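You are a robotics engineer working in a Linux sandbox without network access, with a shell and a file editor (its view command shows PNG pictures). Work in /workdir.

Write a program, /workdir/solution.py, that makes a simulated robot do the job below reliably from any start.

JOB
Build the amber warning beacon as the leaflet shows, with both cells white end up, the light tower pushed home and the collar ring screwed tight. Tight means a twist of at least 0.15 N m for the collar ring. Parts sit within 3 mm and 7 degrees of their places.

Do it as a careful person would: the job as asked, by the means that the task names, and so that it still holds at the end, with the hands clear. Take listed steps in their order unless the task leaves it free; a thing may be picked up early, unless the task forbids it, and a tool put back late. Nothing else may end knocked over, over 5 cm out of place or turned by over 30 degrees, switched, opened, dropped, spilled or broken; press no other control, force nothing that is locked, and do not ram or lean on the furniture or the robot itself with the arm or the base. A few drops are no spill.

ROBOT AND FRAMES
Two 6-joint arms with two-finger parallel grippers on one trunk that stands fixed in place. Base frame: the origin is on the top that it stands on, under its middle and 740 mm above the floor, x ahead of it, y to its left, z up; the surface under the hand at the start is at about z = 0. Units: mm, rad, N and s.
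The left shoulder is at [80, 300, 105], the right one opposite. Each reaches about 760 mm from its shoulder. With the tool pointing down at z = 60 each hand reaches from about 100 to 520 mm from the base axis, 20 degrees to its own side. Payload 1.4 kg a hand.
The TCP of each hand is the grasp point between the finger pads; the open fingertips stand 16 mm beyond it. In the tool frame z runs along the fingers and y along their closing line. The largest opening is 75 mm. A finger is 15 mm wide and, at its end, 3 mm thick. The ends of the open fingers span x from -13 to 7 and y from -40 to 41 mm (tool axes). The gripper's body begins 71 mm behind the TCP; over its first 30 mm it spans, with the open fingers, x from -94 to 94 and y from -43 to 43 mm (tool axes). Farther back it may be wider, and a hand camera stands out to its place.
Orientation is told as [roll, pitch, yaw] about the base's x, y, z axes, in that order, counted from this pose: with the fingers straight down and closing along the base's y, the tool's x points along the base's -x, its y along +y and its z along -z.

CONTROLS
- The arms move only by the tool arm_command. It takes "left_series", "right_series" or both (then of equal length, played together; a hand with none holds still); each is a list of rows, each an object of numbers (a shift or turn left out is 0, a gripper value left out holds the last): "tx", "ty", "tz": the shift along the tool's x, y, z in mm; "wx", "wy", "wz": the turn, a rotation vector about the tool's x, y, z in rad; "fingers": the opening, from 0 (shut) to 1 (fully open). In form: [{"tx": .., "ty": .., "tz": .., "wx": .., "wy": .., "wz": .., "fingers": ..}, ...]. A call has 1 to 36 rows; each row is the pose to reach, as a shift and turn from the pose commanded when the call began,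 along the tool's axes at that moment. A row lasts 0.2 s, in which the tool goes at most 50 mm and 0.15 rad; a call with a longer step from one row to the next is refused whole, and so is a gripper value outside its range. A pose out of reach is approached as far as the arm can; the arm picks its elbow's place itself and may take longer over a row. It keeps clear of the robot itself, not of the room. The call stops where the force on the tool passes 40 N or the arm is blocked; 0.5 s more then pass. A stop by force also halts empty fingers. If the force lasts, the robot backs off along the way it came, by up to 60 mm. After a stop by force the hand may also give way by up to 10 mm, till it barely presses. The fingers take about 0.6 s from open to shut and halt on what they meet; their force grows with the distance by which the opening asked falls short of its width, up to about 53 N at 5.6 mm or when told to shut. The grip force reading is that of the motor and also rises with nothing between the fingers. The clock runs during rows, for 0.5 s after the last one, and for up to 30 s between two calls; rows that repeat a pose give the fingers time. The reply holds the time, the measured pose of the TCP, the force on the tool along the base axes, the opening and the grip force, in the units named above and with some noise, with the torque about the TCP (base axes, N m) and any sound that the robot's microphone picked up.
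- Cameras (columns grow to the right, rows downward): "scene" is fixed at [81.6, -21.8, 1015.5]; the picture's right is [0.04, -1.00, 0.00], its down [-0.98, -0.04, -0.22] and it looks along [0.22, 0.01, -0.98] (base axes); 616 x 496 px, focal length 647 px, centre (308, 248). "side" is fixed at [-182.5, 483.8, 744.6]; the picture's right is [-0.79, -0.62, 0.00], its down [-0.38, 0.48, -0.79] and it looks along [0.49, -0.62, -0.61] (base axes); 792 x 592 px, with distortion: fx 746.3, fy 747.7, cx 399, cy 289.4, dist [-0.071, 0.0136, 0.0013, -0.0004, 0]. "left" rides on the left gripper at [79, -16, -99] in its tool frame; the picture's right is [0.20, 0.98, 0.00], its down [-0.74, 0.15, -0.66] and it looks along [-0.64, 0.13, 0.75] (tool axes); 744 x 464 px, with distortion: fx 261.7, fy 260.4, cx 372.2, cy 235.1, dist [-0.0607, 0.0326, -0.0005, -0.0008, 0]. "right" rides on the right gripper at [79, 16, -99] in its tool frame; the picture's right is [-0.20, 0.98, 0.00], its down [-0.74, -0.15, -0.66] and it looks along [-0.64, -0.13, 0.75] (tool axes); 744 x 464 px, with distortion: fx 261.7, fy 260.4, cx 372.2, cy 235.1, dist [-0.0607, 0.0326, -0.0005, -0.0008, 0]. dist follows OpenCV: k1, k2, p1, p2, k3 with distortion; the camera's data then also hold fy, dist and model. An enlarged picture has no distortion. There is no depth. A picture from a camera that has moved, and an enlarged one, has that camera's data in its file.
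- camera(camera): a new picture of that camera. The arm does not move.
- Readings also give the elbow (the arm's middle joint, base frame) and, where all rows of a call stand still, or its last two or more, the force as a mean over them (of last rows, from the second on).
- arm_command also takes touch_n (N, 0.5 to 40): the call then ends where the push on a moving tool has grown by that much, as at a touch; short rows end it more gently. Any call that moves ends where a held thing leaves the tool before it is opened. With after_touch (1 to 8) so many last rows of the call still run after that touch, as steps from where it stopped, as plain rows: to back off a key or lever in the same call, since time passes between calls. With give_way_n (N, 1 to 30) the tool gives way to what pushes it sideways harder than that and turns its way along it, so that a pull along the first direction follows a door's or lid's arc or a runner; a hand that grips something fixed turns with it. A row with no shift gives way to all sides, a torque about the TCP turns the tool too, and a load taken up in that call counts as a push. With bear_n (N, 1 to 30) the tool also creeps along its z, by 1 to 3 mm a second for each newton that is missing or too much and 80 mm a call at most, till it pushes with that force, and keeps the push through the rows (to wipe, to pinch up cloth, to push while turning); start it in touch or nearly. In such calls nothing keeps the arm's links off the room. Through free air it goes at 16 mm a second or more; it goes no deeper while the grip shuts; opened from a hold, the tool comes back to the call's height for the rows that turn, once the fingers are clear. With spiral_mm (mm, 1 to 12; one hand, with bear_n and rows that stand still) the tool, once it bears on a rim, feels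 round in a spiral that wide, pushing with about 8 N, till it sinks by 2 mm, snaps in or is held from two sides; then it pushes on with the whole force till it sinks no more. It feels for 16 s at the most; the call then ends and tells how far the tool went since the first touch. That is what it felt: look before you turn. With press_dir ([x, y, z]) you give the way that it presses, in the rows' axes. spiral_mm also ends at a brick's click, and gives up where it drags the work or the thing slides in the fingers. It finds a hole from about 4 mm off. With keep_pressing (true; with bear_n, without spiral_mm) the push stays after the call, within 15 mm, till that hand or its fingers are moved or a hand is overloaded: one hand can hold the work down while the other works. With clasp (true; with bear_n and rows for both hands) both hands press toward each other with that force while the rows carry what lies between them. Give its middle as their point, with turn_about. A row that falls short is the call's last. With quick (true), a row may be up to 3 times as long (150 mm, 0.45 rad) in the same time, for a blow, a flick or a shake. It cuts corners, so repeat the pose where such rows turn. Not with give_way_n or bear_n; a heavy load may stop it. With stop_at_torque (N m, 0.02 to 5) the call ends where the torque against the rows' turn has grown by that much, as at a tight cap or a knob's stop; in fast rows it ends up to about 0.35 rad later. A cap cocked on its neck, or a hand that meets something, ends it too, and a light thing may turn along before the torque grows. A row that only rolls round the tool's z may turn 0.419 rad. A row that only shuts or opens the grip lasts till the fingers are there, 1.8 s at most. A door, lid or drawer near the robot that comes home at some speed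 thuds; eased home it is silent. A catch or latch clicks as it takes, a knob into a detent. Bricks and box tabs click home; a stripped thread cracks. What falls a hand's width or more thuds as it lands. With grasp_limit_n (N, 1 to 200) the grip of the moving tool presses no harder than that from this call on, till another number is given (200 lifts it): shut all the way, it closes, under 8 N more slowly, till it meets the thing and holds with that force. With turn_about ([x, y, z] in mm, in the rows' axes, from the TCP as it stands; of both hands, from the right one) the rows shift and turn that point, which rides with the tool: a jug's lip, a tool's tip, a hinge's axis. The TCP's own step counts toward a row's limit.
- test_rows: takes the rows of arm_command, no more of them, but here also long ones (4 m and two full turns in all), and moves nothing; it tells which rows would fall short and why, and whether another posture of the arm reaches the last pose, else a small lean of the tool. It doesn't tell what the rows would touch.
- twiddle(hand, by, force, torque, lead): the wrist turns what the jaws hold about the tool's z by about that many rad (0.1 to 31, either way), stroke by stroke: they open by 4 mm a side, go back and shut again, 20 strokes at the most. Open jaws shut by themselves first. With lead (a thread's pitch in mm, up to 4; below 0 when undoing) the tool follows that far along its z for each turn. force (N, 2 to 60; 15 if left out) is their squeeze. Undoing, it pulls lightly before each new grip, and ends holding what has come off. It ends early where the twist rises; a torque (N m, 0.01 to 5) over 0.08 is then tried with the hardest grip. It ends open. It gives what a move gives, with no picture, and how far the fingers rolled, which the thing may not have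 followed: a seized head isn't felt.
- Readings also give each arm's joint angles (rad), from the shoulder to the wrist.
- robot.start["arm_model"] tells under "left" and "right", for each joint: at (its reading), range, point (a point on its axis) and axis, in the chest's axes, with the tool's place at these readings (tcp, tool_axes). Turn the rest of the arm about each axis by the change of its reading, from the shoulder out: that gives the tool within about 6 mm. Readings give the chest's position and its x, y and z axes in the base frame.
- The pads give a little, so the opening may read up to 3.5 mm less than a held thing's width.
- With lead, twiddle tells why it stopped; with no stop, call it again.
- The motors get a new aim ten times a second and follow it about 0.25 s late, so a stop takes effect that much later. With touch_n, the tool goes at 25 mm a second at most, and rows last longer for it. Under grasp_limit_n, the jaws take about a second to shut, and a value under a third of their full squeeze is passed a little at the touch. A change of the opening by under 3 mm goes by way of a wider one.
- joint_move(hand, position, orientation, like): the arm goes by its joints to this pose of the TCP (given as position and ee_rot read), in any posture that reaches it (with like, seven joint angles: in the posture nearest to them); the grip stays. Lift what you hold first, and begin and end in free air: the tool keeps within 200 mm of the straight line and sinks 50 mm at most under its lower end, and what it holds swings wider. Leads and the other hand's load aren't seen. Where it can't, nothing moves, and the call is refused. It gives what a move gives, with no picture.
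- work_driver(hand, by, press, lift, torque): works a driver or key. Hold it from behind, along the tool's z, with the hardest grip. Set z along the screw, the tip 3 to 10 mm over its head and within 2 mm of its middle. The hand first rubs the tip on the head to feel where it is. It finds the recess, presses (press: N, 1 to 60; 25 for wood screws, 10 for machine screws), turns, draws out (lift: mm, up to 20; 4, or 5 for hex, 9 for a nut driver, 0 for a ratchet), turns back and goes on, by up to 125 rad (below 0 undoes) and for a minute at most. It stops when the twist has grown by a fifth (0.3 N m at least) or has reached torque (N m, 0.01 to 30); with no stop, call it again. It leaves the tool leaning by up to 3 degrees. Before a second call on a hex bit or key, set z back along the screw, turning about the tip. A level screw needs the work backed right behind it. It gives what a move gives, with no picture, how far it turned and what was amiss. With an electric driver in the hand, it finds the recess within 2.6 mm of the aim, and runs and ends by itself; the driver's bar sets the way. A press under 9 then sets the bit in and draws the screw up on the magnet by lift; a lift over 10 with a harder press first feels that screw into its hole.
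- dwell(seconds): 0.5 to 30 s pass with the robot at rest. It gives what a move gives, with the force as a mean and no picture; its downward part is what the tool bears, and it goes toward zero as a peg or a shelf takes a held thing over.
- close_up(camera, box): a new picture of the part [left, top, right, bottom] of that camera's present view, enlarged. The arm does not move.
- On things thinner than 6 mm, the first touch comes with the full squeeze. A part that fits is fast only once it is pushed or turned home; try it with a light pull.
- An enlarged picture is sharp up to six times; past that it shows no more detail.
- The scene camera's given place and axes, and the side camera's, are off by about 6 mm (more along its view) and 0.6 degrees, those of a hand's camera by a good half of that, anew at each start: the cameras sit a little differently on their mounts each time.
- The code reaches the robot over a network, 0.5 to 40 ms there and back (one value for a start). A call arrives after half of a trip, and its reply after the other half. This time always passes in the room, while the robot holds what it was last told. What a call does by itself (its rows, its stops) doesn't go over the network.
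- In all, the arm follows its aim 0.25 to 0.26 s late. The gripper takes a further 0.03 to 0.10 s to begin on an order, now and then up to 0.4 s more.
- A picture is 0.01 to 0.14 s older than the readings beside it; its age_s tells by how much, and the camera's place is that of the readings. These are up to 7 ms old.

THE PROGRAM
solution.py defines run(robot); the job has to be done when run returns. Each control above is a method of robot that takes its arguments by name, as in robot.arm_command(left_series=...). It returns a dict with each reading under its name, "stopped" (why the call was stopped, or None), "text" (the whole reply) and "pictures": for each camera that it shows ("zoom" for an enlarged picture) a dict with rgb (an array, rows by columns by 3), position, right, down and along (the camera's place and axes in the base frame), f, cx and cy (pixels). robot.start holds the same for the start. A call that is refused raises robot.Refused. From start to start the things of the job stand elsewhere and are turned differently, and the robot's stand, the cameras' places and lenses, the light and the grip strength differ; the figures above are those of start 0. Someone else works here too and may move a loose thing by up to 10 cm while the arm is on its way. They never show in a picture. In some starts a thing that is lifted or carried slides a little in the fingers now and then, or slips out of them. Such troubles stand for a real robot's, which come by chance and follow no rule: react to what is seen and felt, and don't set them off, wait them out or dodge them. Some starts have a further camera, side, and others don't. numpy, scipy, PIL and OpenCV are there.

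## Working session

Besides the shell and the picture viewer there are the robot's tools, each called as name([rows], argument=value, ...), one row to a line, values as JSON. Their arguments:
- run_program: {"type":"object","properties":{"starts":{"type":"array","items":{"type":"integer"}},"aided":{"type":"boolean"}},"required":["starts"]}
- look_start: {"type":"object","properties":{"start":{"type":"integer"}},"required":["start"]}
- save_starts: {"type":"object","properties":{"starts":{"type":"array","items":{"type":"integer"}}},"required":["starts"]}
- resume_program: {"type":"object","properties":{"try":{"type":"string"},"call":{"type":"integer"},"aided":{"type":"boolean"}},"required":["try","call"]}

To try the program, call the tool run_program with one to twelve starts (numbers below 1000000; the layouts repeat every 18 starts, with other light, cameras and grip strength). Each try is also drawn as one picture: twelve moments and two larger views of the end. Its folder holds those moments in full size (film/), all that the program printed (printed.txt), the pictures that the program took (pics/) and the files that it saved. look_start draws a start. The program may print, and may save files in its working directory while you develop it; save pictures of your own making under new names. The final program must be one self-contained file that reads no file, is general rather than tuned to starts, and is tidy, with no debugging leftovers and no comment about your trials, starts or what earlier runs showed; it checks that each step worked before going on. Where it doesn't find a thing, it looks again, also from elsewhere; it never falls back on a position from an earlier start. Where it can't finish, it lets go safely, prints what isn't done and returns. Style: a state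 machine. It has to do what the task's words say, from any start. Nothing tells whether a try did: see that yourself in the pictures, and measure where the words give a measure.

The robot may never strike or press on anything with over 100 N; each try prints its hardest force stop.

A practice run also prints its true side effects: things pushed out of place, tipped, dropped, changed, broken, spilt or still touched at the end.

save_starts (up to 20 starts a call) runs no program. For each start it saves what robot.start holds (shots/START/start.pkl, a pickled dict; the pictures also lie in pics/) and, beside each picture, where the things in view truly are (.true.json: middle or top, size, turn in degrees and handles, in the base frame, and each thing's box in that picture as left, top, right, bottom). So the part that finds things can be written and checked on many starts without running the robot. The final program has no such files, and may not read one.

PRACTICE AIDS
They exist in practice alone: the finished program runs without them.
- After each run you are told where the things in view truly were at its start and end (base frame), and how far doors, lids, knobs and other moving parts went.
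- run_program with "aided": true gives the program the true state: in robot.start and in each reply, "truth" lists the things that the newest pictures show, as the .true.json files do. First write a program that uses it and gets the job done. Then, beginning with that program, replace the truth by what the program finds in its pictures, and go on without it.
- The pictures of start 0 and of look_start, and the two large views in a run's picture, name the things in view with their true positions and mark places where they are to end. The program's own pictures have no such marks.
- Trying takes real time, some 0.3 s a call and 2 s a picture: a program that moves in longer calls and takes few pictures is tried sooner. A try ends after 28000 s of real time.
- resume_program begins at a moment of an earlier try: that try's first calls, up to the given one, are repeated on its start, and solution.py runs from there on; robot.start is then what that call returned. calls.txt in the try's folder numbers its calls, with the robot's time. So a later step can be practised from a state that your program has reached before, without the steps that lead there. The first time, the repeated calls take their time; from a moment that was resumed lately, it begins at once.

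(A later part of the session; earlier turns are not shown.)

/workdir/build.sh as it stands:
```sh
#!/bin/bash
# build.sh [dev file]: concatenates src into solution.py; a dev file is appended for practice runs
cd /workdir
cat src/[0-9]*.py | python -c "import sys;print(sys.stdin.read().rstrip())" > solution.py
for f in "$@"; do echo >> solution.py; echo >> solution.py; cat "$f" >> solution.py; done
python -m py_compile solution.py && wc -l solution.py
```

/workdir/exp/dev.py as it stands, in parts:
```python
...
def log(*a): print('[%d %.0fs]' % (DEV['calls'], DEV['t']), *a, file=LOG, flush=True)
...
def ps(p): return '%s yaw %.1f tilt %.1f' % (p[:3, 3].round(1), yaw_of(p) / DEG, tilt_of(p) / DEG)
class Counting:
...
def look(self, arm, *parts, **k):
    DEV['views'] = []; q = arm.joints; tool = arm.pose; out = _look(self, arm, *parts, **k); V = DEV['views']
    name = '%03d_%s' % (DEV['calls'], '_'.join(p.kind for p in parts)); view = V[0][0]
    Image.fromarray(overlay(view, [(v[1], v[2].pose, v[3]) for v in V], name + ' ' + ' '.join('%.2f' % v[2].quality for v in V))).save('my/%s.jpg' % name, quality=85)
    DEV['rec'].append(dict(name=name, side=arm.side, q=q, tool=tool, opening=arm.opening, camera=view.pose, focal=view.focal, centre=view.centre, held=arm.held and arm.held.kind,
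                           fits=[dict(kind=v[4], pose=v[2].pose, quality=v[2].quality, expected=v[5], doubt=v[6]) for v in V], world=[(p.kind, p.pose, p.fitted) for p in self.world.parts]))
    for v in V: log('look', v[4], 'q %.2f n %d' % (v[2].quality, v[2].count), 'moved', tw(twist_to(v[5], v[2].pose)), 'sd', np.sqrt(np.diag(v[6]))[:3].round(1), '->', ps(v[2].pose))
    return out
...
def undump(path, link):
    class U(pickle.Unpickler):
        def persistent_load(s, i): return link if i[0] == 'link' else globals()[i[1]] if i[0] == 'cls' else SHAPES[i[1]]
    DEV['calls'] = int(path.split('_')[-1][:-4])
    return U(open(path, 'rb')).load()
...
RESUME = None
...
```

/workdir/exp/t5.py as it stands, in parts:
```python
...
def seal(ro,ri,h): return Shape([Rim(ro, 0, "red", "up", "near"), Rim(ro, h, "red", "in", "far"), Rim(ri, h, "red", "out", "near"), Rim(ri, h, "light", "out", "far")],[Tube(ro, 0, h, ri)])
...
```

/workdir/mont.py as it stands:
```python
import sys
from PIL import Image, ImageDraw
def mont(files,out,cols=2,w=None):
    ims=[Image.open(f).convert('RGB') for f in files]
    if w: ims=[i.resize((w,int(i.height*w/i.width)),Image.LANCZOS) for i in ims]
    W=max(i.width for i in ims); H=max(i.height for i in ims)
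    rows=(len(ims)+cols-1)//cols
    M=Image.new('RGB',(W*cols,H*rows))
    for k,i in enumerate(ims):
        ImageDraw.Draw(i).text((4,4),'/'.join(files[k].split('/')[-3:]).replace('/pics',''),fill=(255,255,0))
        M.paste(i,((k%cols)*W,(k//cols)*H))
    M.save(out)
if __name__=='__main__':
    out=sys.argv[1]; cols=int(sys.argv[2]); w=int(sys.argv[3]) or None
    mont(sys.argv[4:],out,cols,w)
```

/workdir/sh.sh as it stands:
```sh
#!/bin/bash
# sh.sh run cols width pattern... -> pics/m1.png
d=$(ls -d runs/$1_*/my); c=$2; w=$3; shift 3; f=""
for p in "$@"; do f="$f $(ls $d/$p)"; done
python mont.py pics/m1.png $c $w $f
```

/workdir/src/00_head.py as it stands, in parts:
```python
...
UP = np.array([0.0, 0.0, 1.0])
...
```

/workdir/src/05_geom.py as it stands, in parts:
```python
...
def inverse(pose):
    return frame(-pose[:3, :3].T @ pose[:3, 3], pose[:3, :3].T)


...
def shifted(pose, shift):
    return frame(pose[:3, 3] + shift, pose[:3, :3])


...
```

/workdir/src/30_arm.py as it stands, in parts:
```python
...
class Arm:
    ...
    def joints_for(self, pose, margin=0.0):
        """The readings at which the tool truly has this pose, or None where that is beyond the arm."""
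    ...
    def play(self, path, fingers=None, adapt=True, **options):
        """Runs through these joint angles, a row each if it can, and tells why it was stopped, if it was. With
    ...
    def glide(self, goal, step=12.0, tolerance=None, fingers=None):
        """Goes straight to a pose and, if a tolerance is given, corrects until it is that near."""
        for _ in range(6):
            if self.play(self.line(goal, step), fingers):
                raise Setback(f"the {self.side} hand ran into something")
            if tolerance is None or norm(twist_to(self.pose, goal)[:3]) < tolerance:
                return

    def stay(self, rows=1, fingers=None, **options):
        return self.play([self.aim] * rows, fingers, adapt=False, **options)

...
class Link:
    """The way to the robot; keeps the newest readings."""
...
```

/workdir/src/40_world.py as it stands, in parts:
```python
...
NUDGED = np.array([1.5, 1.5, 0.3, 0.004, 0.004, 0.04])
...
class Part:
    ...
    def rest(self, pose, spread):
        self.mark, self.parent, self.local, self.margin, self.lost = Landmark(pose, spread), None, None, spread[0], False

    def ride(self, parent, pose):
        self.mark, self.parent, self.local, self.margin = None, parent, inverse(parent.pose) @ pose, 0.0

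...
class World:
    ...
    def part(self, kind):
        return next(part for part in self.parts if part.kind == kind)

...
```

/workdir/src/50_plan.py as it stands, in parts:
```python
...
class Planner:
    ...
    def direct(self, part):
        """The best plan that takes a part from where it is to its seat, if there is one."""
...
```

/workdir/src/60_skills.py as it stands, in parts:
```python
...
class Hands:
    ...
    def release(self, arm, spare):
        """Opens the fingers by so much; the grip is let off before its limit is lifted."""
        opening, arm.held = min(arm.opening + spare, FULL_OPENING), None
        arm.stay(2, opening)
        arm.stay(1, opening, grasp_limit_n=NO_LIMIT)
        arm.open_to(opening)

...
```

```bash
cd /workdir
cat > lg.sh <<'E'
#!/bin/bash
# lg.sh run start: the log without looks and arm calls
grep -v 'look \|  arm [rl]\|STATE\|ALIGN\|\] turn \|STRADDLE\|\] HEIGHT\|\] DIRECT\|\] PICK\|\] INSERT\|\] INSPECT\|== MEASURE' runs/$1_start$2/log.txt | cut -c1-220
E
./lg.sh 029 0
```

```text
[0 0s] FIND_FINGERS
[1 0s] find_fingers => True cpu 0.1
[1 0s] FIND_FINGERS
[2 0s] find_fingers => True cpu 0.1
[2 0s] == SEARCH cell
[10 0s] scan scene cpu 32 found [('base', 433, -109, 0.48), ('cell', 454, -29, 0.5), ('board', 434, 112, 0.64), ('tower', 404, -204, 0.78), ('seal', 277, 46, 0.92), ('lens', 322, -99, 0.61)] lost ['cell', 'collar']
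[17 34s] scan scene cpu 6 found [] lost ['cell', 'collar']
[25 44s] scan scene cpu 7 found [('collar', 270, -202, 0.39)] lost ['cell']
[33 55s] scan side cpu 1 found [('cell', 164, -2, 0.65)] lost []
[36 60s] CALIBRATE right base
[60 101s] == SITE cell
[60 101s] SITE 
[60 101s] site => ('right', (np.float64(0.0), 0), 0.0, '[ 340. -180.    0.] yaw -6.8 tilt 0.1') cpu 20.3
[74 138s] PUT_DOWN right 
[82 146s] == FETCH cell
[82 146s] direct => (np.float64(0.66), ('right', 0, 3, False)) cpu 0.5
[97 161s] == FIT cell
[111 181s] == CHECK cell
[112 181s] == FETCH cell
[112 181s] direct => (np.float64(1.6), ('right', 0, 7, False)) cpu 1.8
[128 198s] == FIT cell
[148 219s] == CHECK cell
[149 219s] == FETCH board
[149 219s] direct => (np.float64(1.36), ('right', (3, -24), 0, False)) cpu 0.1
[167 236s] == FIT board
[189 259s] == CHECK board
[190 259s] == FETCH tower
[190 259s] direct => (np.float64(3.81), ('right', (1, 12), 3, False)) cpu 0.0
[190 259s] STAGED tower
[190 259s] staged => ('right', (1, 12), 0.0, '[ 385.  -240.     6.7] yaw 8.5 tilt 90.0') cpu 0.1
[201 270s] PUT_DOWN right 
[209 283s] == FETCH tower
[209 283s] direct => (np.float64(1.27), ('right', (0, -24), 3, False)) cpu 0.1
[222 300s] == FIT tower
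[236 322s] PRESS_HOME right tower
[242 328s] press_home => True cpu 0.0
[245 333s] == CHECK tower
[246 333s] == FETCH seal
[246 333s] direct => (np.float64(0.11), ('right', 0, 8.2, False)) cpu 0.9
[257 350s] !! SETBACK fetch the right hand ran into something | glide:755 < pick:1683 < g:2191 < carry_out:2030
[257 350s] == RECOVER seal
[259 351s] !! SETBACK recover the right hand ran into something | glide:755 < rise:773 < withdraw:1715 < recover:2107
[259 351s] == RECOVER seal
[261 352s] == FIT seal
[264 355s] !! SETBACK fit the seal is not where it was expected | must_see:1640 < target:1735 < align:1740 < g:2191
[264 355s] == RECOVER seal
[268 360s] == CHECK seal
[270 360s] !! SETBACK check the seal is not where it was expected | must_see:1640 < check:2065 < g:2240
[270 360s] == RECOVER seal
[271 363s] == SEARCH seal
[276 363s] scan scene cpu 2 found [] lost ['seal']
[284 368s] scan scene cpu 1 found [] lost ['seal']
[292 373s] scan scene cpu 2 found [] lost ['seal']
[299 378s] scan side cpu 1 found [('seal', 270, 46, 0.96)] lost []
[302 384s] == FETCH seal
[302 384s] direct => (np.float64(0.11), ('right', 0, 8.2, False)) cpu 0.8
[317 398s] !! SETBACK fetch the right hand ran into something | glide:755 < pick:1683 < g:2191 < carry_out:2030
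[317 398s] == RECOVER seal
[319 399s] !! SETBACK recover the right hand ran into something | glide:755 < rise:773 < withdraw:1715 < recover:2107
[319 399s] == RECOVER seal
[321 400s] == FIT seal
[344 424s] CENTRE_SEAL right
[362 444s] == CHECK seal
[363 444s] == FETCH lens
[363 444s] direct => (np.float64(0.27), ('right', 0, 0, False)) cpu 0.5
[380 463s] == FIT lens
[392 479s] == CHECK lens
[393 479s] == FETCH collar
[393 479s] direct => (np.float64(0.95), ('right', 0, 1, False)) cpu 0.4
[404 495s] == FIT collar
[432 528s] == CHECK collar
[433 528s] == SCREW None
[451 554s] height => 39.7 turned 234 cpu 0.8
[451 554s] == SCREW None
[466 574s] height => 39.4 turned 270 cpu 0.9
[490 621s] !! SETBACK screw the collar binds before it is home | screw:2081 < g:2240
[490 621s] == RECOVER None
[491 623s] == SCREW None
[514 649s] height => 39.9 turned 234 cpu 0.9
[514 649s] == SCREW None
[533 678s] height => 38.6 turned 468 cpu 0.8
[533 678s] == SCREW None
[551 705s] height => 37.4 turned 702 cpu 0.8
[551 705s] == SCREW None
[569 733s] height => 35.9 turned 936 cpu 0.9
[569 733s] == SCREW None
[586 758s] height => 35.1 turned 1110 cpu 0.7
[586 758s] == TIGHTEN None
[586 758s] TIGHTEN
[606 779s] tighten => 0.3669424281840043 cpu 0.6
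[607 779s] height => 34.8 turned 1110 cpu 0.8
[607 779s] == FINISH None
[609 784s] END cpu 190
```

```bash
cd /workdir && awk '/== FETCH seal/{f=1} /CENTRE_SEAL/{f=0} f' runs/029_start0/log.txt | cut -c1-215 | grep -v "STATE\|DIRECT" | sed -n '1,32p;62,100p'; grep "\] turn " runs/029_start0/log.txt | cut -c1-80 | paste - - | head -50
```

```text
[246 333s] == FETCH seal
[246 333s] direct => (np.float64(0.11), ('right', 0, 8.2, False)) cpu 0.9
[246 333s] PICK right seal 
[247 341s]    arm r 31  F [-0.5, -1.6, 0.0] T [0.04, -0.02, -0.04] w 64.0 0.1  
[248 341s] look seal q 0.97 n 137 moved [ 1.17  0.02 -1.21] [-0.3  0.   0. ] sd [1.6 1.6 1.5] -> [276.1  47.3  23.7] yaw 5.2 tilt 0.3
[249 342s]    arm r 1  F [0.1, 0.4, 0.6] T [0.02, 0.01, 0.01] w 64.0 0.1  
[250 343s]    arm r 2  F [0.8, -0.2, 0.6] T [-0.02, 0.02, 0.0] w 64.0 0.1  
[251 343s] look seal q 0.99 n 139 moved [-0.36  1.46 -1.05] [-0.3  0.1  0. ] sd [1.5 1.5 1.5] -> [275.1  48.8  23.8] yaw 0.7 tilt 0.4
[252 345s]    arm r 3  F [0.8, 1.5, 0.5] T [-0.01, -0.01, 0.0] w 64.0 0.1  
[253 346s]    arm r 1  F [0.6, 1.7, 1.1] T [0.0, 0.01, 0.0] w 64.0 0.0  
[254 346s] look seal q 1.00 n 146 moved [ 0.34  0.51 -0.49] [-0.1  0.   0. ] sd [1.5 1.5 1.5] -> [275.8  48.3  24.3] yaw -0.9 tilt 0.2
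[255 347s]    arm r 2  F [-0.2, -1.1, -0.4] T [0.0, 0.0, 0.02] w 54.0 0.0  
[256 348s]    arm r 1  F [0.7, 1.3, 1.1] T [0.0, 0.0, -0.01] w 49.2 6.1  
[257 350s]    arm r 13  F [0.4, 0.0, -0.5] T [-0.06, 0.05, -0.02] w 48.5 1.9 stopped in row 6 (right hand): the held thing left the tool; the commanded pose is now the measured one stopped in row 6 (right hand): the
[257 350s] !! SETBACK fetch the right hand ran into something | glide:755 < pick:1683 < g:2191 < carry_out:2030
[257 350s] == RECOVER seal
[258 350s] look seal q 0.92 n 145 moved [ 0.79  0.53 -5.73] [ 3.8  1.5 -0.1] sd [2.7 2.7 2.5] -> [276.5  48.5  24.7] yaw -1.0 tilt 3.9
[259 351s]    arm r 2  F [-0.1, 0.0, -0.3] T [-0.03, 0.01, 0.0] w 48.0 0.0 stopped in row 2 (right hand): the held thing left the tool; the commanded pose is now the measured one stopped in row 2 (right hand): the h
[259 351s] !! SETBACK recover the right hand ran into something | glide:755 < rise:773 < withdraw:1715 < recover:2107
[259 351s] == RECOVER seal
[260 351s] look seal q 0.46 n 73 moved [-5.62 -1.34 -1.71] [-4.   3.9  0.4] sd [2.7 2.7 2.5] -> [269.9  45.7  33.6] yaw -0.8 tilt 6.0
[261 352s]    arm r 1  F [1.3, 1.0, 0.1] T [-0.01, -0.02, 0.0] w 48.0 0.0  
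[261 352s] == FIT seal
[261 352s] INSERT right seal  8.2
[262 355s]    arm r 13  F [0.7, 0.8, 0.7] T [0.02, 0.0, -0.02] w 48.0 0.0  
[262 355s] ALIGN right seal  68 1.5
[263 355s] look base q 0.84 n 196 moved [ 0.88 -1.02  0.07] [-0.1 -0.1  0.9] sd [1.7 1.8 1.4] -> [ 341.1 -181.5    0.1] yaw -6.3 tilt 0.2
[263 355s] look seal q 0.03 n 4 moved [0.13 0.06 0.05] [-0.1  0.2  0. ] sd [2.3 1.2 2.5] -> [ 340.3 -179.4  112. ] yaw -22.1 tilt 0.6
[264 355s] look base q 0.88 n 204 moved [ 0.48 -0.36 -0.06] [-0.1 -0.1  0.7] sd [5.2 5.2 1.8] -> [ 341.  -181.3   -0. ] yaw -6.2 tilt 0.2
[264 355s] look seal q 0.03 n 5 moved [0.38 1.22 0.02] [-0. -0. -0.] sd [5.5 5.1 2.7] -> [ 340.4 -178.   112. ] yaw -22.1 tilt 0.4
[264 355s] !! SETBACK fit the seal is not where it was expected | must_see:1640 < target:1735 < align:1740 < g:2191
[264 355s] == RECOVER seal
[303 386s]    arm r 2  F [1.3, 2.5, 0.3] T [0.0, -0.02, 0.0] w 64.0 0.0  
[304 386s] look seal q 0.97 n 138 moved [ 1.59 -0.46 -0.53] [-0.2  0.1  0. ] sd [1.6 1.6 1.5] -> [275.9  47.7  24.5] yaw -0.3 tilt 0.3
[305 388s]    arm r 1  F [1.8, 4.0, 0.7] T [-0.02, 0.05, -0.04] w 64.0 0.1  
[306 388s]    arm r 2  F [1.5, 0.9, 0.9] T [-0.03, 0.01, 0.03] w 64.0 0.1  
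[307 388s] look seal q 0.99 n 138 moved [-0.05  0.15 -0.84] [-0.3  0.2  0. ] sd [1.5 1.5 1.5] -> [275.1  48.1  24.1] yaw -1.2 tilt 0.3
[308 390s]    arm r 3  F [0.2, -0.3, 0.6] T [-0.01, 0.0, 0.02] w 64.0 0.0  
[309 391s]    arm r 1  F [-1.7, -2.8, -0.4] T [0.03, 0.0, -0.01] w 64.0 0.0  
[310 391s]    arm r 1  F [-0.6, -0.7, 0.3] T [-0.02, 0.02, 0.01] w 64.0 0.2  
[311 392s]    arm r 1  F [-2.0, -1.2, 0.2] T [-0.01, 0.01, 0.02] w 64.0 0.0  
[312 393s]    arm r 1  F [0.6, -1.1, -0.5] T [0.02, 0.04, 0.01] w 64.0 0.1  
[313 394s]    arm r 1  F [0.9, 0.1, 0.1] T [-0.02, -0.02, 0.02] w 64.0 0.0  
[314 394s] look seal q 0.99 n 138 moved [-0.46  0.01 -0.59] [-0.2  0.1  0. ] sd [1.5 1.5 1.4] -> [274.7  48.1  24.3] yaw -1.4 tilt 0.3
[315 395s]    arm r 2  F [-0.1, 0.2, 0.3] T [0.0, 0.04, 0.01] w 54.0 0.0  
[316 396s]    arm r 1  F [1.9, 2.7, 1.2] T [-0.01, 0.06, -0.04] w 48.8 4.5  
[317 398s]    arm r 13  F [-0.4, 0.7, 0.2] T [0.03, 0.0, 0.01] w 48.2 1.9 stopped in row 5 (right hand): the held thing left the tool; the commanded pose is now the measured one stopped in row 5 (right hand): the he
[317 398s] !! SETBACK fetch the right hand ran into something | glide:755 < pick:1683 < g:2191 < carry_out:2030
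[317 398s] == RECOVER seal
[318 398s] look seal q 0.95 n 147 moved [ 0.55  0.61 -2.38] [-0.2 -1.9  0. ] sd [2.4 2.9 2.5] -> [275.   47.1  25.4] yaw -1.6 tilt 1.9
[319 399s]    arm r 2  F [0.2, 0.0, -1.0] T [-0.02, 0.01, 0.02] w 48.0 0.6 stopped in row 2 (right hand): the held thing left the tool; the commanded pose is now the measured one stopped in row 2 (right hand): the h
[319 399s] !! SETBACK recover the right hand ran into something | glide:755 < rise:773 < withdraw:1715 < recover:2107
[319 399s] == RECOVER seal
[320 399s] look seal q 0.92 n 141 moved [ 0.48  0.59 -3.93] [ 2.5 -1.3  0.1] sd [2.4 2.9 2.5] -> [274.4  45.3  28. ] yaw -1.6 tilt 2.8
[321 400s]    arm r 2  F [-1.5, -3.2, -1.0] T [0.06, 0.01, 0.01] w 48.0 0.6  
[321 400s] == FIT seal
[321 400s] INSERT right seal  8.2
[322 404s]    arm r 18  F [-0.7, 0.2, -0.3] T [-0.03, -0.02, -0.01] w 48.0 0.2  
[322 404s] ALIGN right seal  68 1.5
[323 404s] look base q 0.87 n 188 moved [-1.15  0.31  0.13] [0.1 0.1 0.1] sd [1.5 1.5 1.4] -> [ 339.6 -180.8    0.2] yaw -6.5 tilt 0.1
[323 404s] look seal q 0.79 n 122 moved [-0.21 -0.07  0.51] [ 0.3  0.6 -0. ] sd [2.5 0.7 2.5] -> [ 341.  -182.2  113.6] yaw -51.4 tilt 0.8
[324 406s]    arm r 1  F [1.6, 0.2, 0.8] T [0.01, 0.01, 0.05] w 48.0 0.2  
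[325 406s] look base q 0.85 n 187 moved [-1.01  1.4   0.51] [-0.1  0.   0.1] sd [1.5 1.5 1.4] -> [ 339.6 -179.6    0.6] yaw -6.5 tilt 0.2
[325 406s] look seal q 0.78 n 120 moved [ 0.06 -0.04 -0.01] [-0.  0. -0.] sd [2.5 0.7 2.5] -> [ 341.  -180.7  114.2] yaw -51.6 tilt 0.5
[326 407s]    arm r 1  F [-0.8, -0.6, -0.6] T [0.03, 0.01, 0.05] w 48.0 0.4  
[327 407s] look base q 0.84 n 185 moved [-1.62  0.93  0.04] [-0.2  0.1  0.1] sd [1.4 1.4 1.4] -> [ 338.9 -180.     0.1] yaw -6.5 tilt 0.4
[327 407s] look seal q 0.78 n 120 moved [ 0.11 -0.03 -0.03] [-0. -0. -0.] sd [2.5 0.7 2.5] -> [ 339.5 -179.9  113.7] yaw -51.6 tilt 0.6
[328 410s]    arm r 9  F [0.3, 0.5, 0.4] T [0.0, 0.02, 0.01] w 48.8 4.1  
[328 410s] ALIGN right seal  26 0.9
[329 410s] look base q 0.86 n 181 moved [-0.52  1.17  0.05] [-0.   0.  -0.1] sd [1.4 1.4 1.4] -> [ 339.9 -179.6    0.1] yaw -6.8 tilt 0.2
[329 410s] look seal q 0.84 n 114 moved [-1.25  0.02  1.98] [-0.5  1.4 -0. ] sd [2.5 0.7 2.5] -> [ 338.6 -178.7   75.4] yaw -51.5 tilt 1.4
[441 541s] turn 101 press 4 lag 0.108 twist -0.042 z 64.0	[442 543s] turn 65 press 4 lag 0.138 twist -0.012 z 63.8
[443 545s] turn 29 press 4 lag 0.149 twist -0.001 z 63.6	[444 546s] turn -7 press 4 lag 0.155 twist 0.005 z 63.5
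[445 548s] turn -37 press 4 lag 0.151 twist 0.007 z 63.0	[446 550s] turn -67 press 4 lag 0.170 twist 0.021 z 63.0
[447 551s] turn -97 press 8 lag 0.213 twist 0.064 z 62.3	[462 571s] turn 101 press 8 lag 0.237 twist 0.086 z 62.4
[473 588s] turn -19 press 8 lag -0.023 twist -0.173 z 63.2	[474 591s] turn 59 press 8 lag 0.003 twist -0.148 z 63.4
[475 595s] turn 137 press 8 lag 0.136 twist -0.014 z 63.9	[485 612s] turn -19 press 8 lag 0.010 twist -0.141 z 63.0
[486 615s] turn 59 press 8 lag 0.016 twist -0.135 z 62.9	[487 618s] turn 137 press 8 lag 0.030 twist -0.120 z 63.1
[504 636s] turn 101 press 4 lag 0.221 twist 0.070 z 62.3	[505 638s] turn 65 press 4 lag 0.196 twist 0.043 z 62.3
[506 640s] turn 29 press 4 lag 0.172 twist 0.017 z 62.2	[507 641s] turn -7 press 4 lag 0.221 twist 0.059 z 61.8
[508 643s] turn -37 press 4 lag 0.240 twist 0.070 z 61.5	[509 644s] turn -67 press 4 lag 0.205 twist 0.035 z 61.2
[510 646s] turn -97 press 8 lag 0.234 twist 0.063 z 60.8	[523 665s] turn 101 press 8 lag 0.164 twist -0.020 z 64.5
[524 667s] turn 65 press 8 lag 0.145 twist -0.027 z 64.4	[525 669s] turn 29 press 8 lag 0.144 twist -0.027 z 64.0
[526 670s] turn -7 press 8 lag 0.182 twist 0.012 z 64.0	[527 672s] turn -37 press 8 lag 0.178 twist 0.008 z 63.9
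[528 673s] turn -67 press 8 lag 0.173 twist 0.001 z 63.8	[529 675s] turn -97 press 8 lag 0.176 twist 0.004 z 63.6
[541 693s] turn 101 press 8 lag 0.150 twist -0.022 z 61.7	[542 694s] turn 65 press 8 lag 0.188 twist 0.016 z 61.3
[543 696s] turn 29 press 8 lag 0.201 twist 0.029 z 61.4	[544 698s] turn -7 press 8 lag 0.219 twist 0.044 z 61.2
[545 700s] turn -37 press 8 lag 0.194 twist 0.018 z 61.1	[546 701s] turn -67 press 8 lag 0.089 twist -0.088 z 60.8
[547 702s] turn -97 press 8 lag 0.154 twist -0.022 z 60.4	[559 720s] turn 101 press 8 lag 0.151 twist -0.023 z 61.6
[560 722s] turn 65 press 8 lag 0.156 twist -0.016 z 61.3	[561 724s] turn 29 press 8 lag 0.107 twist -0.066 z 61.6
[562 726s] turn -7 press 8 lag 0.125 twist -0.046 z 61.0	[563 727s] turn -37 press 8 lag 0.145 twist -0.025 z 61.0
[564 729s] turn -67 press 8 lag 0.141 twist -0.028 z 60.8	[565 730s] turn -97 press 8 lag 0.180 twist 0.013 z 60.8
[578 749s] turn 101 press 8 lag 0.207 twist 0.037 z 59.0	[579 751s] turn 65 press 8 lag 0.203 twist 0.032 z 58.6
[580 752s] turn 29 press 8 lag 0.164 twist -0.008 z 58.5	[581 754s] turn -7 press 8 lag 0.216 twist 0.045 z 58.3
[582 756s] turn -37 press 8 lag 0.365 twist 0.193 z 58.1	[594 768s] turn 47 press 7 lag 0.110 twist -0.062 z 58.3
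[595 769s] turn 47 press 14 lag 0.102 twist -0.070 z 57.6	[596 770s] turn 47 press 21 lag 0.076 twist -0.096 z 56.8
[597 771s] turn 43 press 21 lag 0.427 twist 0.255 z 56.8	[598 772s] turn 39 press 21 lag 0.390 twist 0.218 z 56.7
[599 773s] turn 35 press 21 lag 0.479 twist 0.308 z 56.8	[600 774s] turn 31 press 21 lag 0.466 twist 0.294 z 56.6
[601 774s] turn 27 press 21 lag 0.520 twist 0.348 z 56.5	[602 775s] turn 23 press 21 lag 0.558 twist 0.386 z 56.6
[603 776s] turn 26 press 10 lag 0.075 twist -0.096 z 57.6	
```

```bash
cd /workdir && ls runs/029_start0/my | grep -i holder; ./sh.sh 029 3 520 '*holder*' '248_seal.jpg' '254_seal.jpg' '258_seal.jpg' '260_seal.jpg' '320_seal.jpg'
```

```text
052_holder.jpg
054_holder.jpg
```

View /workdir/pics/m1.png

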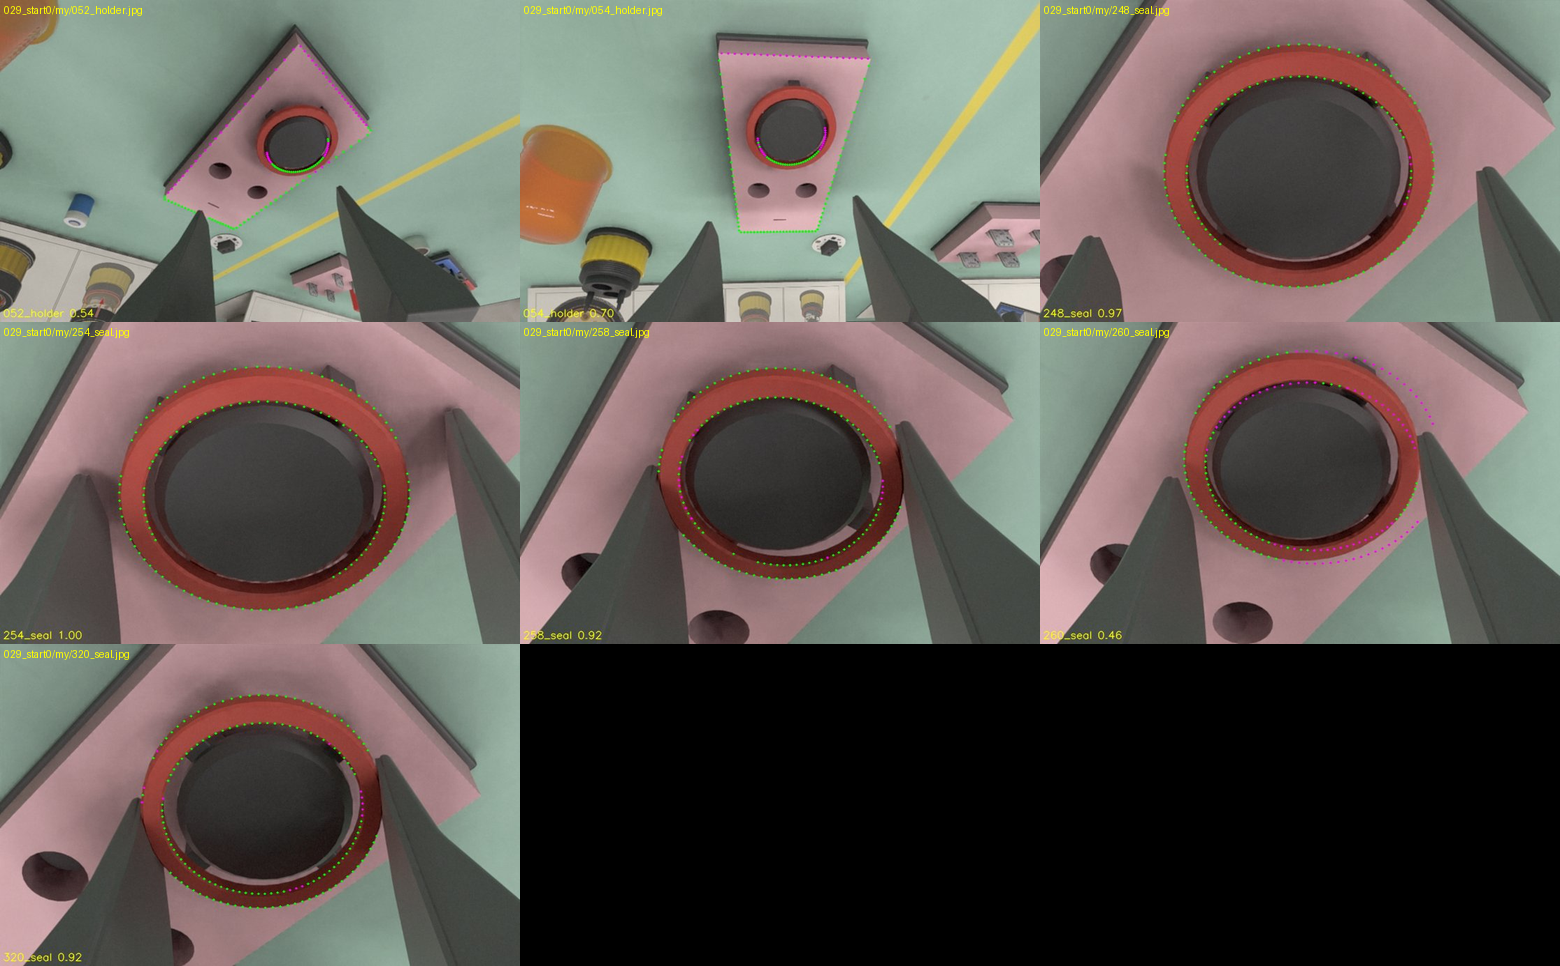

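```bash
cd /workdir && ls runs/029_start0/state_24* && cat > exp/e4.py <<'E'
def run(robot):
    job = undump('/workdir/runs/029_start0/state_246.pkl', Link(Counting(robot))); H=job.hands; arm=H.arms[0]; seal=job.world.part('seal')
    try:
        DEV['calls']=254
        plan=H.planner.direct(seal)[1] if False else None
        arm.command=arm.reading; arm.lag[:]=0
        for ask in (47.0,45.0):
            pose,=H.look(arm,seal); start=arm.pose; log('in tool',ps(inverse(arm.pose)@pose))
            arm.stay(2,54); arm.stay(1,ask); arm.stay(1,ask)
            seal.ride(arm,pose); arm.held=seal; H.grip=seal.local
            for k in range(7):
                H.look(arm,seal); log('ASK',ask,'hand z %.1f'%arm.pose[2,3],'seal',ps(seal.pose),'w',arm.opening)
                arm.play([arm.joints_for(shifted(start,UP*1.6*(k+1)))],adapt=False)
            H.look(arm,seal); log('ASK',ask,'hand z %.1f'%arm.pose[2,3],'seal',ps(seal.pose),'w',arm.opening)
            arm.play([arm.joints_for(shifted(arm.pose,-UP*max(seal.pose[2,3]-27,0)))]*2)
            H.release(arm,14); seal.rest(pose,NUDGED); arm.glide(start,tolerance=0.6)
    except Exception: log(traceback.format_exc()); print(traceback.format_exc()[-500:])
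E
./build.sh exp/dev.py exp/e4.py
```

```text
runs/029_start0/state_245.pkl
runs/029_start0/state_246.pkl
2272 solution.py
```

resume_program(try="029_start0", call=254, aided=true)

```text
start 0: the program ran to its end; ended at 379 s after 53 calls; force stops 0; side effects: bc foam is still touched; picture: runs/030_start0/film.png
truly, at the start (base frame, mm): beacon base middle [424.0, -110.0, 37.0], turned 5.0 degrees; blue cell middle [445.0, -30.0, 14.0], turned -137.0 degrees; blue cell middle [162.0, -1.0, 14.0], turned 59.0 degrees; round flasher board middle [424.0, 112.0, 6.0], turned -21.0 degrees; seal ring middle [268.0, 46.0, 27.0], turned 92.0 degrees; amber lens middle [313.0, -100.0, 31.0], turned 10.0 degrees; light tower middle [394.0, -206.0, 7.0], turned 144.0 degrees; collar ring middle [260.0, -204.0, 10.0], turned -178.0 degrees; flasher board middle [416.0, 314.0, 21.0], turned -90.0 degrees; flasher board middle [372.0, 314.0, 21.0], turned -90.0 degrees; flasher board middle [416.0, 266.0, 21.0], turned -90.0 degrees; flasher board middle [372.0, 266.0, 21.0], turned -90.0 degrees; parts holder middle [393.0, 290.0, 10.0], turned -90.0 degrees; red lens middle [388.0, 410.0, 22.0], turned -94.0 degrees; speaker middle [273.0, 290.0, 9.0], turned 90.0 degrees; light bar base middle [273.0, 455.0, 16.0], turned -90.0 degrees
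truly, at the end (base frame, mm): beacon base middle [336.0, -181.0, 37.0], turned -6.0 degrees; blue cell middle [327.0, -180.0, 52.0], turned 3.0 degrees; blue cell middle [345.0, -182.0, 52.0], turned 9.0 degrees; round flasher board middle [336.0, -181.0, 72.0], turned -6.0 degrees; seal ring middle [269.0, 48.0, 27.0], turned 101.0 degrees; amber lens middle [313.0, -100.0, 31.0], turned 10.0 degrees; light tower middle [336.0, -181.0, 86.0], turned 174.0 degrees; collar ring middle [260.0, -204.0, 10.0], turned -178.0 degrees; parts holder middle [306.0, 48.0, 15.0], turned -88.0 degrees; flasher board middle [416.0, 314.0, 21.0], turned -90.0 degrees; flasher board middle [372.0, 314.0, 21.0], turned -90.0 degrees; flasher board middle [416.0, 266.0, 21.0], turned -90.0 degrees; flasher board middle [372.0, 266.0, 21.0], turned -90.0 degrees; parts holder middle [393.0, 290.0, 10.0], turned -90.0 degrees; red lens middle [388.0, 410.0, 22.0], turned -94.0 degrees; speaker middle [273.0, 290.0, 9.0], turned 90.0 degrees
```

```bash
cd /workdir && grep -v "look seal" runs/030_start0/log.txt | cut -c1-140 | sed 's/T \[[^]]*\]//'
```

```text
[255 0s] in tool [ 0.9 -0.8  8.6] yaw -115.5 tilt 179.8
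[256 347s]    arm r 2  F [0.2, 0.2, -0.2]  w 54.0 0.2  
[257 348s]    arm r 1  F [0.4, 0.8, 0.7]  w 49.0 15.1  
[258 348s]    arm r 1  F [1.8, 1.3, 1.5]  w 49.0 15.5  
[259 348s] ASK 47.0 hand z 31.9 seal [275.6  48.9  25.7] yaw 5.2 tilt 6.1 w 49.0
[260 349s]    arm r 1  F [1.1, 0.8, -0.8]  w 49.0 15.1  
[261 349s] ASK 47.0 hand z 32.7 seal [275.6  48.5  26.5] yaw 5.3 tilt 6.2 w 49.0
[262 350s]    arm r 1  F [0.5, 0.4, -1.2]  w 49.0 15.1  
[263 350s] ASK 47.0 hand z 33.3 seal [274.9  48.7  27.1] yaw 5.3 tilt 6.3 w 49.0
[264 352s]    arm r 1  F [1.3, 1.9, 0.1]  w 50.8 0.1 stopped in row 1 (right hand): the held thing left the tool; the c
[265 352s] ASK 47.0 hand z 34.1 seal [275.   48.6  27.2] yaw 4.9 tilt 7.2 w 50.8
[266 353s]    arm r 1  F [0.8, 2.3, 1.1]  w 50.0 0.0 stopped in row 1 (right hand): the held thing left the tool; the c
[267 353s] ASK 47.0 hand z 39.1 seal [271.9  46.9  31.3] yaw 5.2 tilt 5.9 w 50.0
[268 354s]    arm r 1  F [-1.0, 0.3, 0.5]  w 48.2 13.1  
[269 354s] ASK 47.0 hand z 40.7 seal [270.1  48.1  33. ] yaw 5.4 tilt 6.3 w 48.2
[270 355s]    arm r 1  F [-0.5, -0.4, -0.3]  w 48.0 12.6  
[271 355s] ASK 47.0 hand z 41.4 seal [270.   47.8  33.7] yaw 5.4 tilt 6.3 w 48.0
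[272 356s]    arm r 1  F [1.7, 2.4, 0.8]  w 51.0 0.1 stopped in row 1 (right hand): the held thing left the tool; the comm
[273 356s] ASK 47.0 hand z 42.6 seal [270.8  47.3  32.9] yaw 5.3 tilt 6.5 w 51.0
[274 357s]    arm r 2  F [0.6, -0.5, 3.1]  w 49.0 15.4  
[275 358s]    arm r 2  F [0.5, 0.4, -0.3]  w 63.0 0.0  
[276 359s]    arm r 1 {'grasp_limit_n': 200} F [-1.4, -1.4, 0.0]  w 63.0 0.0  
[277 360s]    arm r 1  F [0.5, -0.3, 0.8]  w 63.0 0.1  
[278 360s]    arm r 1  F [-0.1, -0.9, 0.5]  w 63.0 0.1  
[279 361s]    arm r 1  F [-1.2, -0.6, 0.7]  w 63.0 0.1  
[280 362s]    arm r 1  F [0.5, 2.1, -0.4]  w 63.0 0.0  
[281 363s]    arm r 1  F [0.2, -0.2, -0.2]  w 63.0 0.0  
[282 364s]    arm r 1  F [1.6, 2.8, 1.1]  w 63.0 0.0  
[283 364s] in tool [ 1.3 -0.4  8.2] yaw -46.4 tilt 179.7
[284 365s]    arm r 2  F [-0.4, 0.9, 1.0]  w 54.0 0.1  
[285 366s]    arm r 1  F [-0.2, 0.2, 0.3]  w 48.5 35.0  
[286 366s]    arm r 1  F [0.7, 0.3, 0.5]  w 48.5 35.0  
[287 366s] ASK 45.0 hand z 31.7 seal [275.3  48.9  25.3] yaw 5.2 tilt 4.8 w 48.5
[288 367s]    arm r 1  F [-0.4, -0.5, -0.3]  w 48.5 34.8  
[289 367s] ASK 45.0 hand z 32.0 seal [275.1  48.5  25.5] yaw 5.1 tilt 4.8 w 48.5
[290 369s]    arm r 1  F [-0.9, -0.6, 0.8]  w 47.2 11.5 stopped in row 1 (right hand): the held thing left the tool; th
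[291 369s] ASK 45.0 hand z 35.2 seal [273.4  48.8  28.4] yaw 5.2 tilt 4.0 w 47.2
[292 370s]    arm r 1  F [1.0, 1.7, -0.3]  w 48.8 30.2  
[293 370s] ASK 45.0 hand z 34.2 seal [275.8  47.3  24.2] yaw 5.0 tilt 0.9 w 48.8
[294 371s]    arm r 1  F [0.6, 0.1, -0.7]  w 48.8 30.6  
[295 371s] ASK 45.0 hand z 34.2 seal [274.7  47.2  24.1] yaw 5.1 tilt 0.8 w 48.8
[296 372s]    arm r 1  F [-0.1, -0.8, 0.0]  w 48.8 31.1  
[297 372s] ASK 45.0 hand z 35.0 seal [274.7  47.3  24.7] yaw 5.1 tilt 0.8 w 48.8
[298 373s]    arm r 1  F [-0.2, -0.1, -0.6]  w 46.8 21.2 stopped in row 1 (right hand): the held thing left the tool; 
[299 373s] ASK 45.0 hand z 37.2 seal [276.3  49.5  22.8] yaw 5.3 tilt 3.7 w 46.8
[300 374s]    arm r 1  F [-0.7, -0.5, -0.4]  w 43.0 0.0 stopped in row 1 (right hand): the held thing left the tool; the
[301 374s] ASK 45.0 hand z 42.4 seal [278.2  49.5  28. ] yaw 5.1 tilt 3.8 w 43.0
[302 375s]    arm r 2  F [1.7, 3.3, 1.4]  w 48.0 24.1  
[303 376s]    arm r 2  F [-0.5, 1.4, 0.1]  w 62.0 0.0  
[304 377s]    arm r 1 {'grasp_limit_n': 200} F [0.5, 0.4, 0.4]  w 62.0 0.0  
[305 378s]    arm r 1  F [0.2, -0.5, -0.3]  w 62.0 0.1  
[306 378s]    arm r 1  F [-0.6, -0.5, -0.1]  w 62.0 0.1  
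[307 379s]    arm r 1  F [1.3, 1.5, 2.0]  w 62.0 0.6  
```

```bash
cd /workdir && ls runs/030_start0/pics | head -30 | tr '\n' ' '; ./sh.sh 030 4 400 '259_seal.jpg' '263_seal.jpg' '265_seal.jpg' '267_seal.jpg' '269_seal.jpg' '273_seal.jpg' '287_seal.jpg' '291_seal.jpg' '293_seal.jpg' '297_seal.jpg' '299_seal.jpg' '301_seal.jpg'
```

```text
283_zoom.json 283_zoom.png 284_zoom.json 284_zoom.png 288_zoom.json 288_zoom.png 290_zoom.json 290_zoom.png 292_zoom.json 292_zoom.png 294_zoom.json 294_zoom.png 296_zoom.json 296_zoom.png 298_zoom.json 298_zoom.png 300_zoom.json 300_zoom.png 302_zoom.json 302_zoom.png 313_zoom.json 313_zoom.png 317_zoom.json 317_zoom.png 319_zoom.json 319_zoom.png 321_zoom.json 321_zoom.png 323_zoom.json 323_zoom.png 
```

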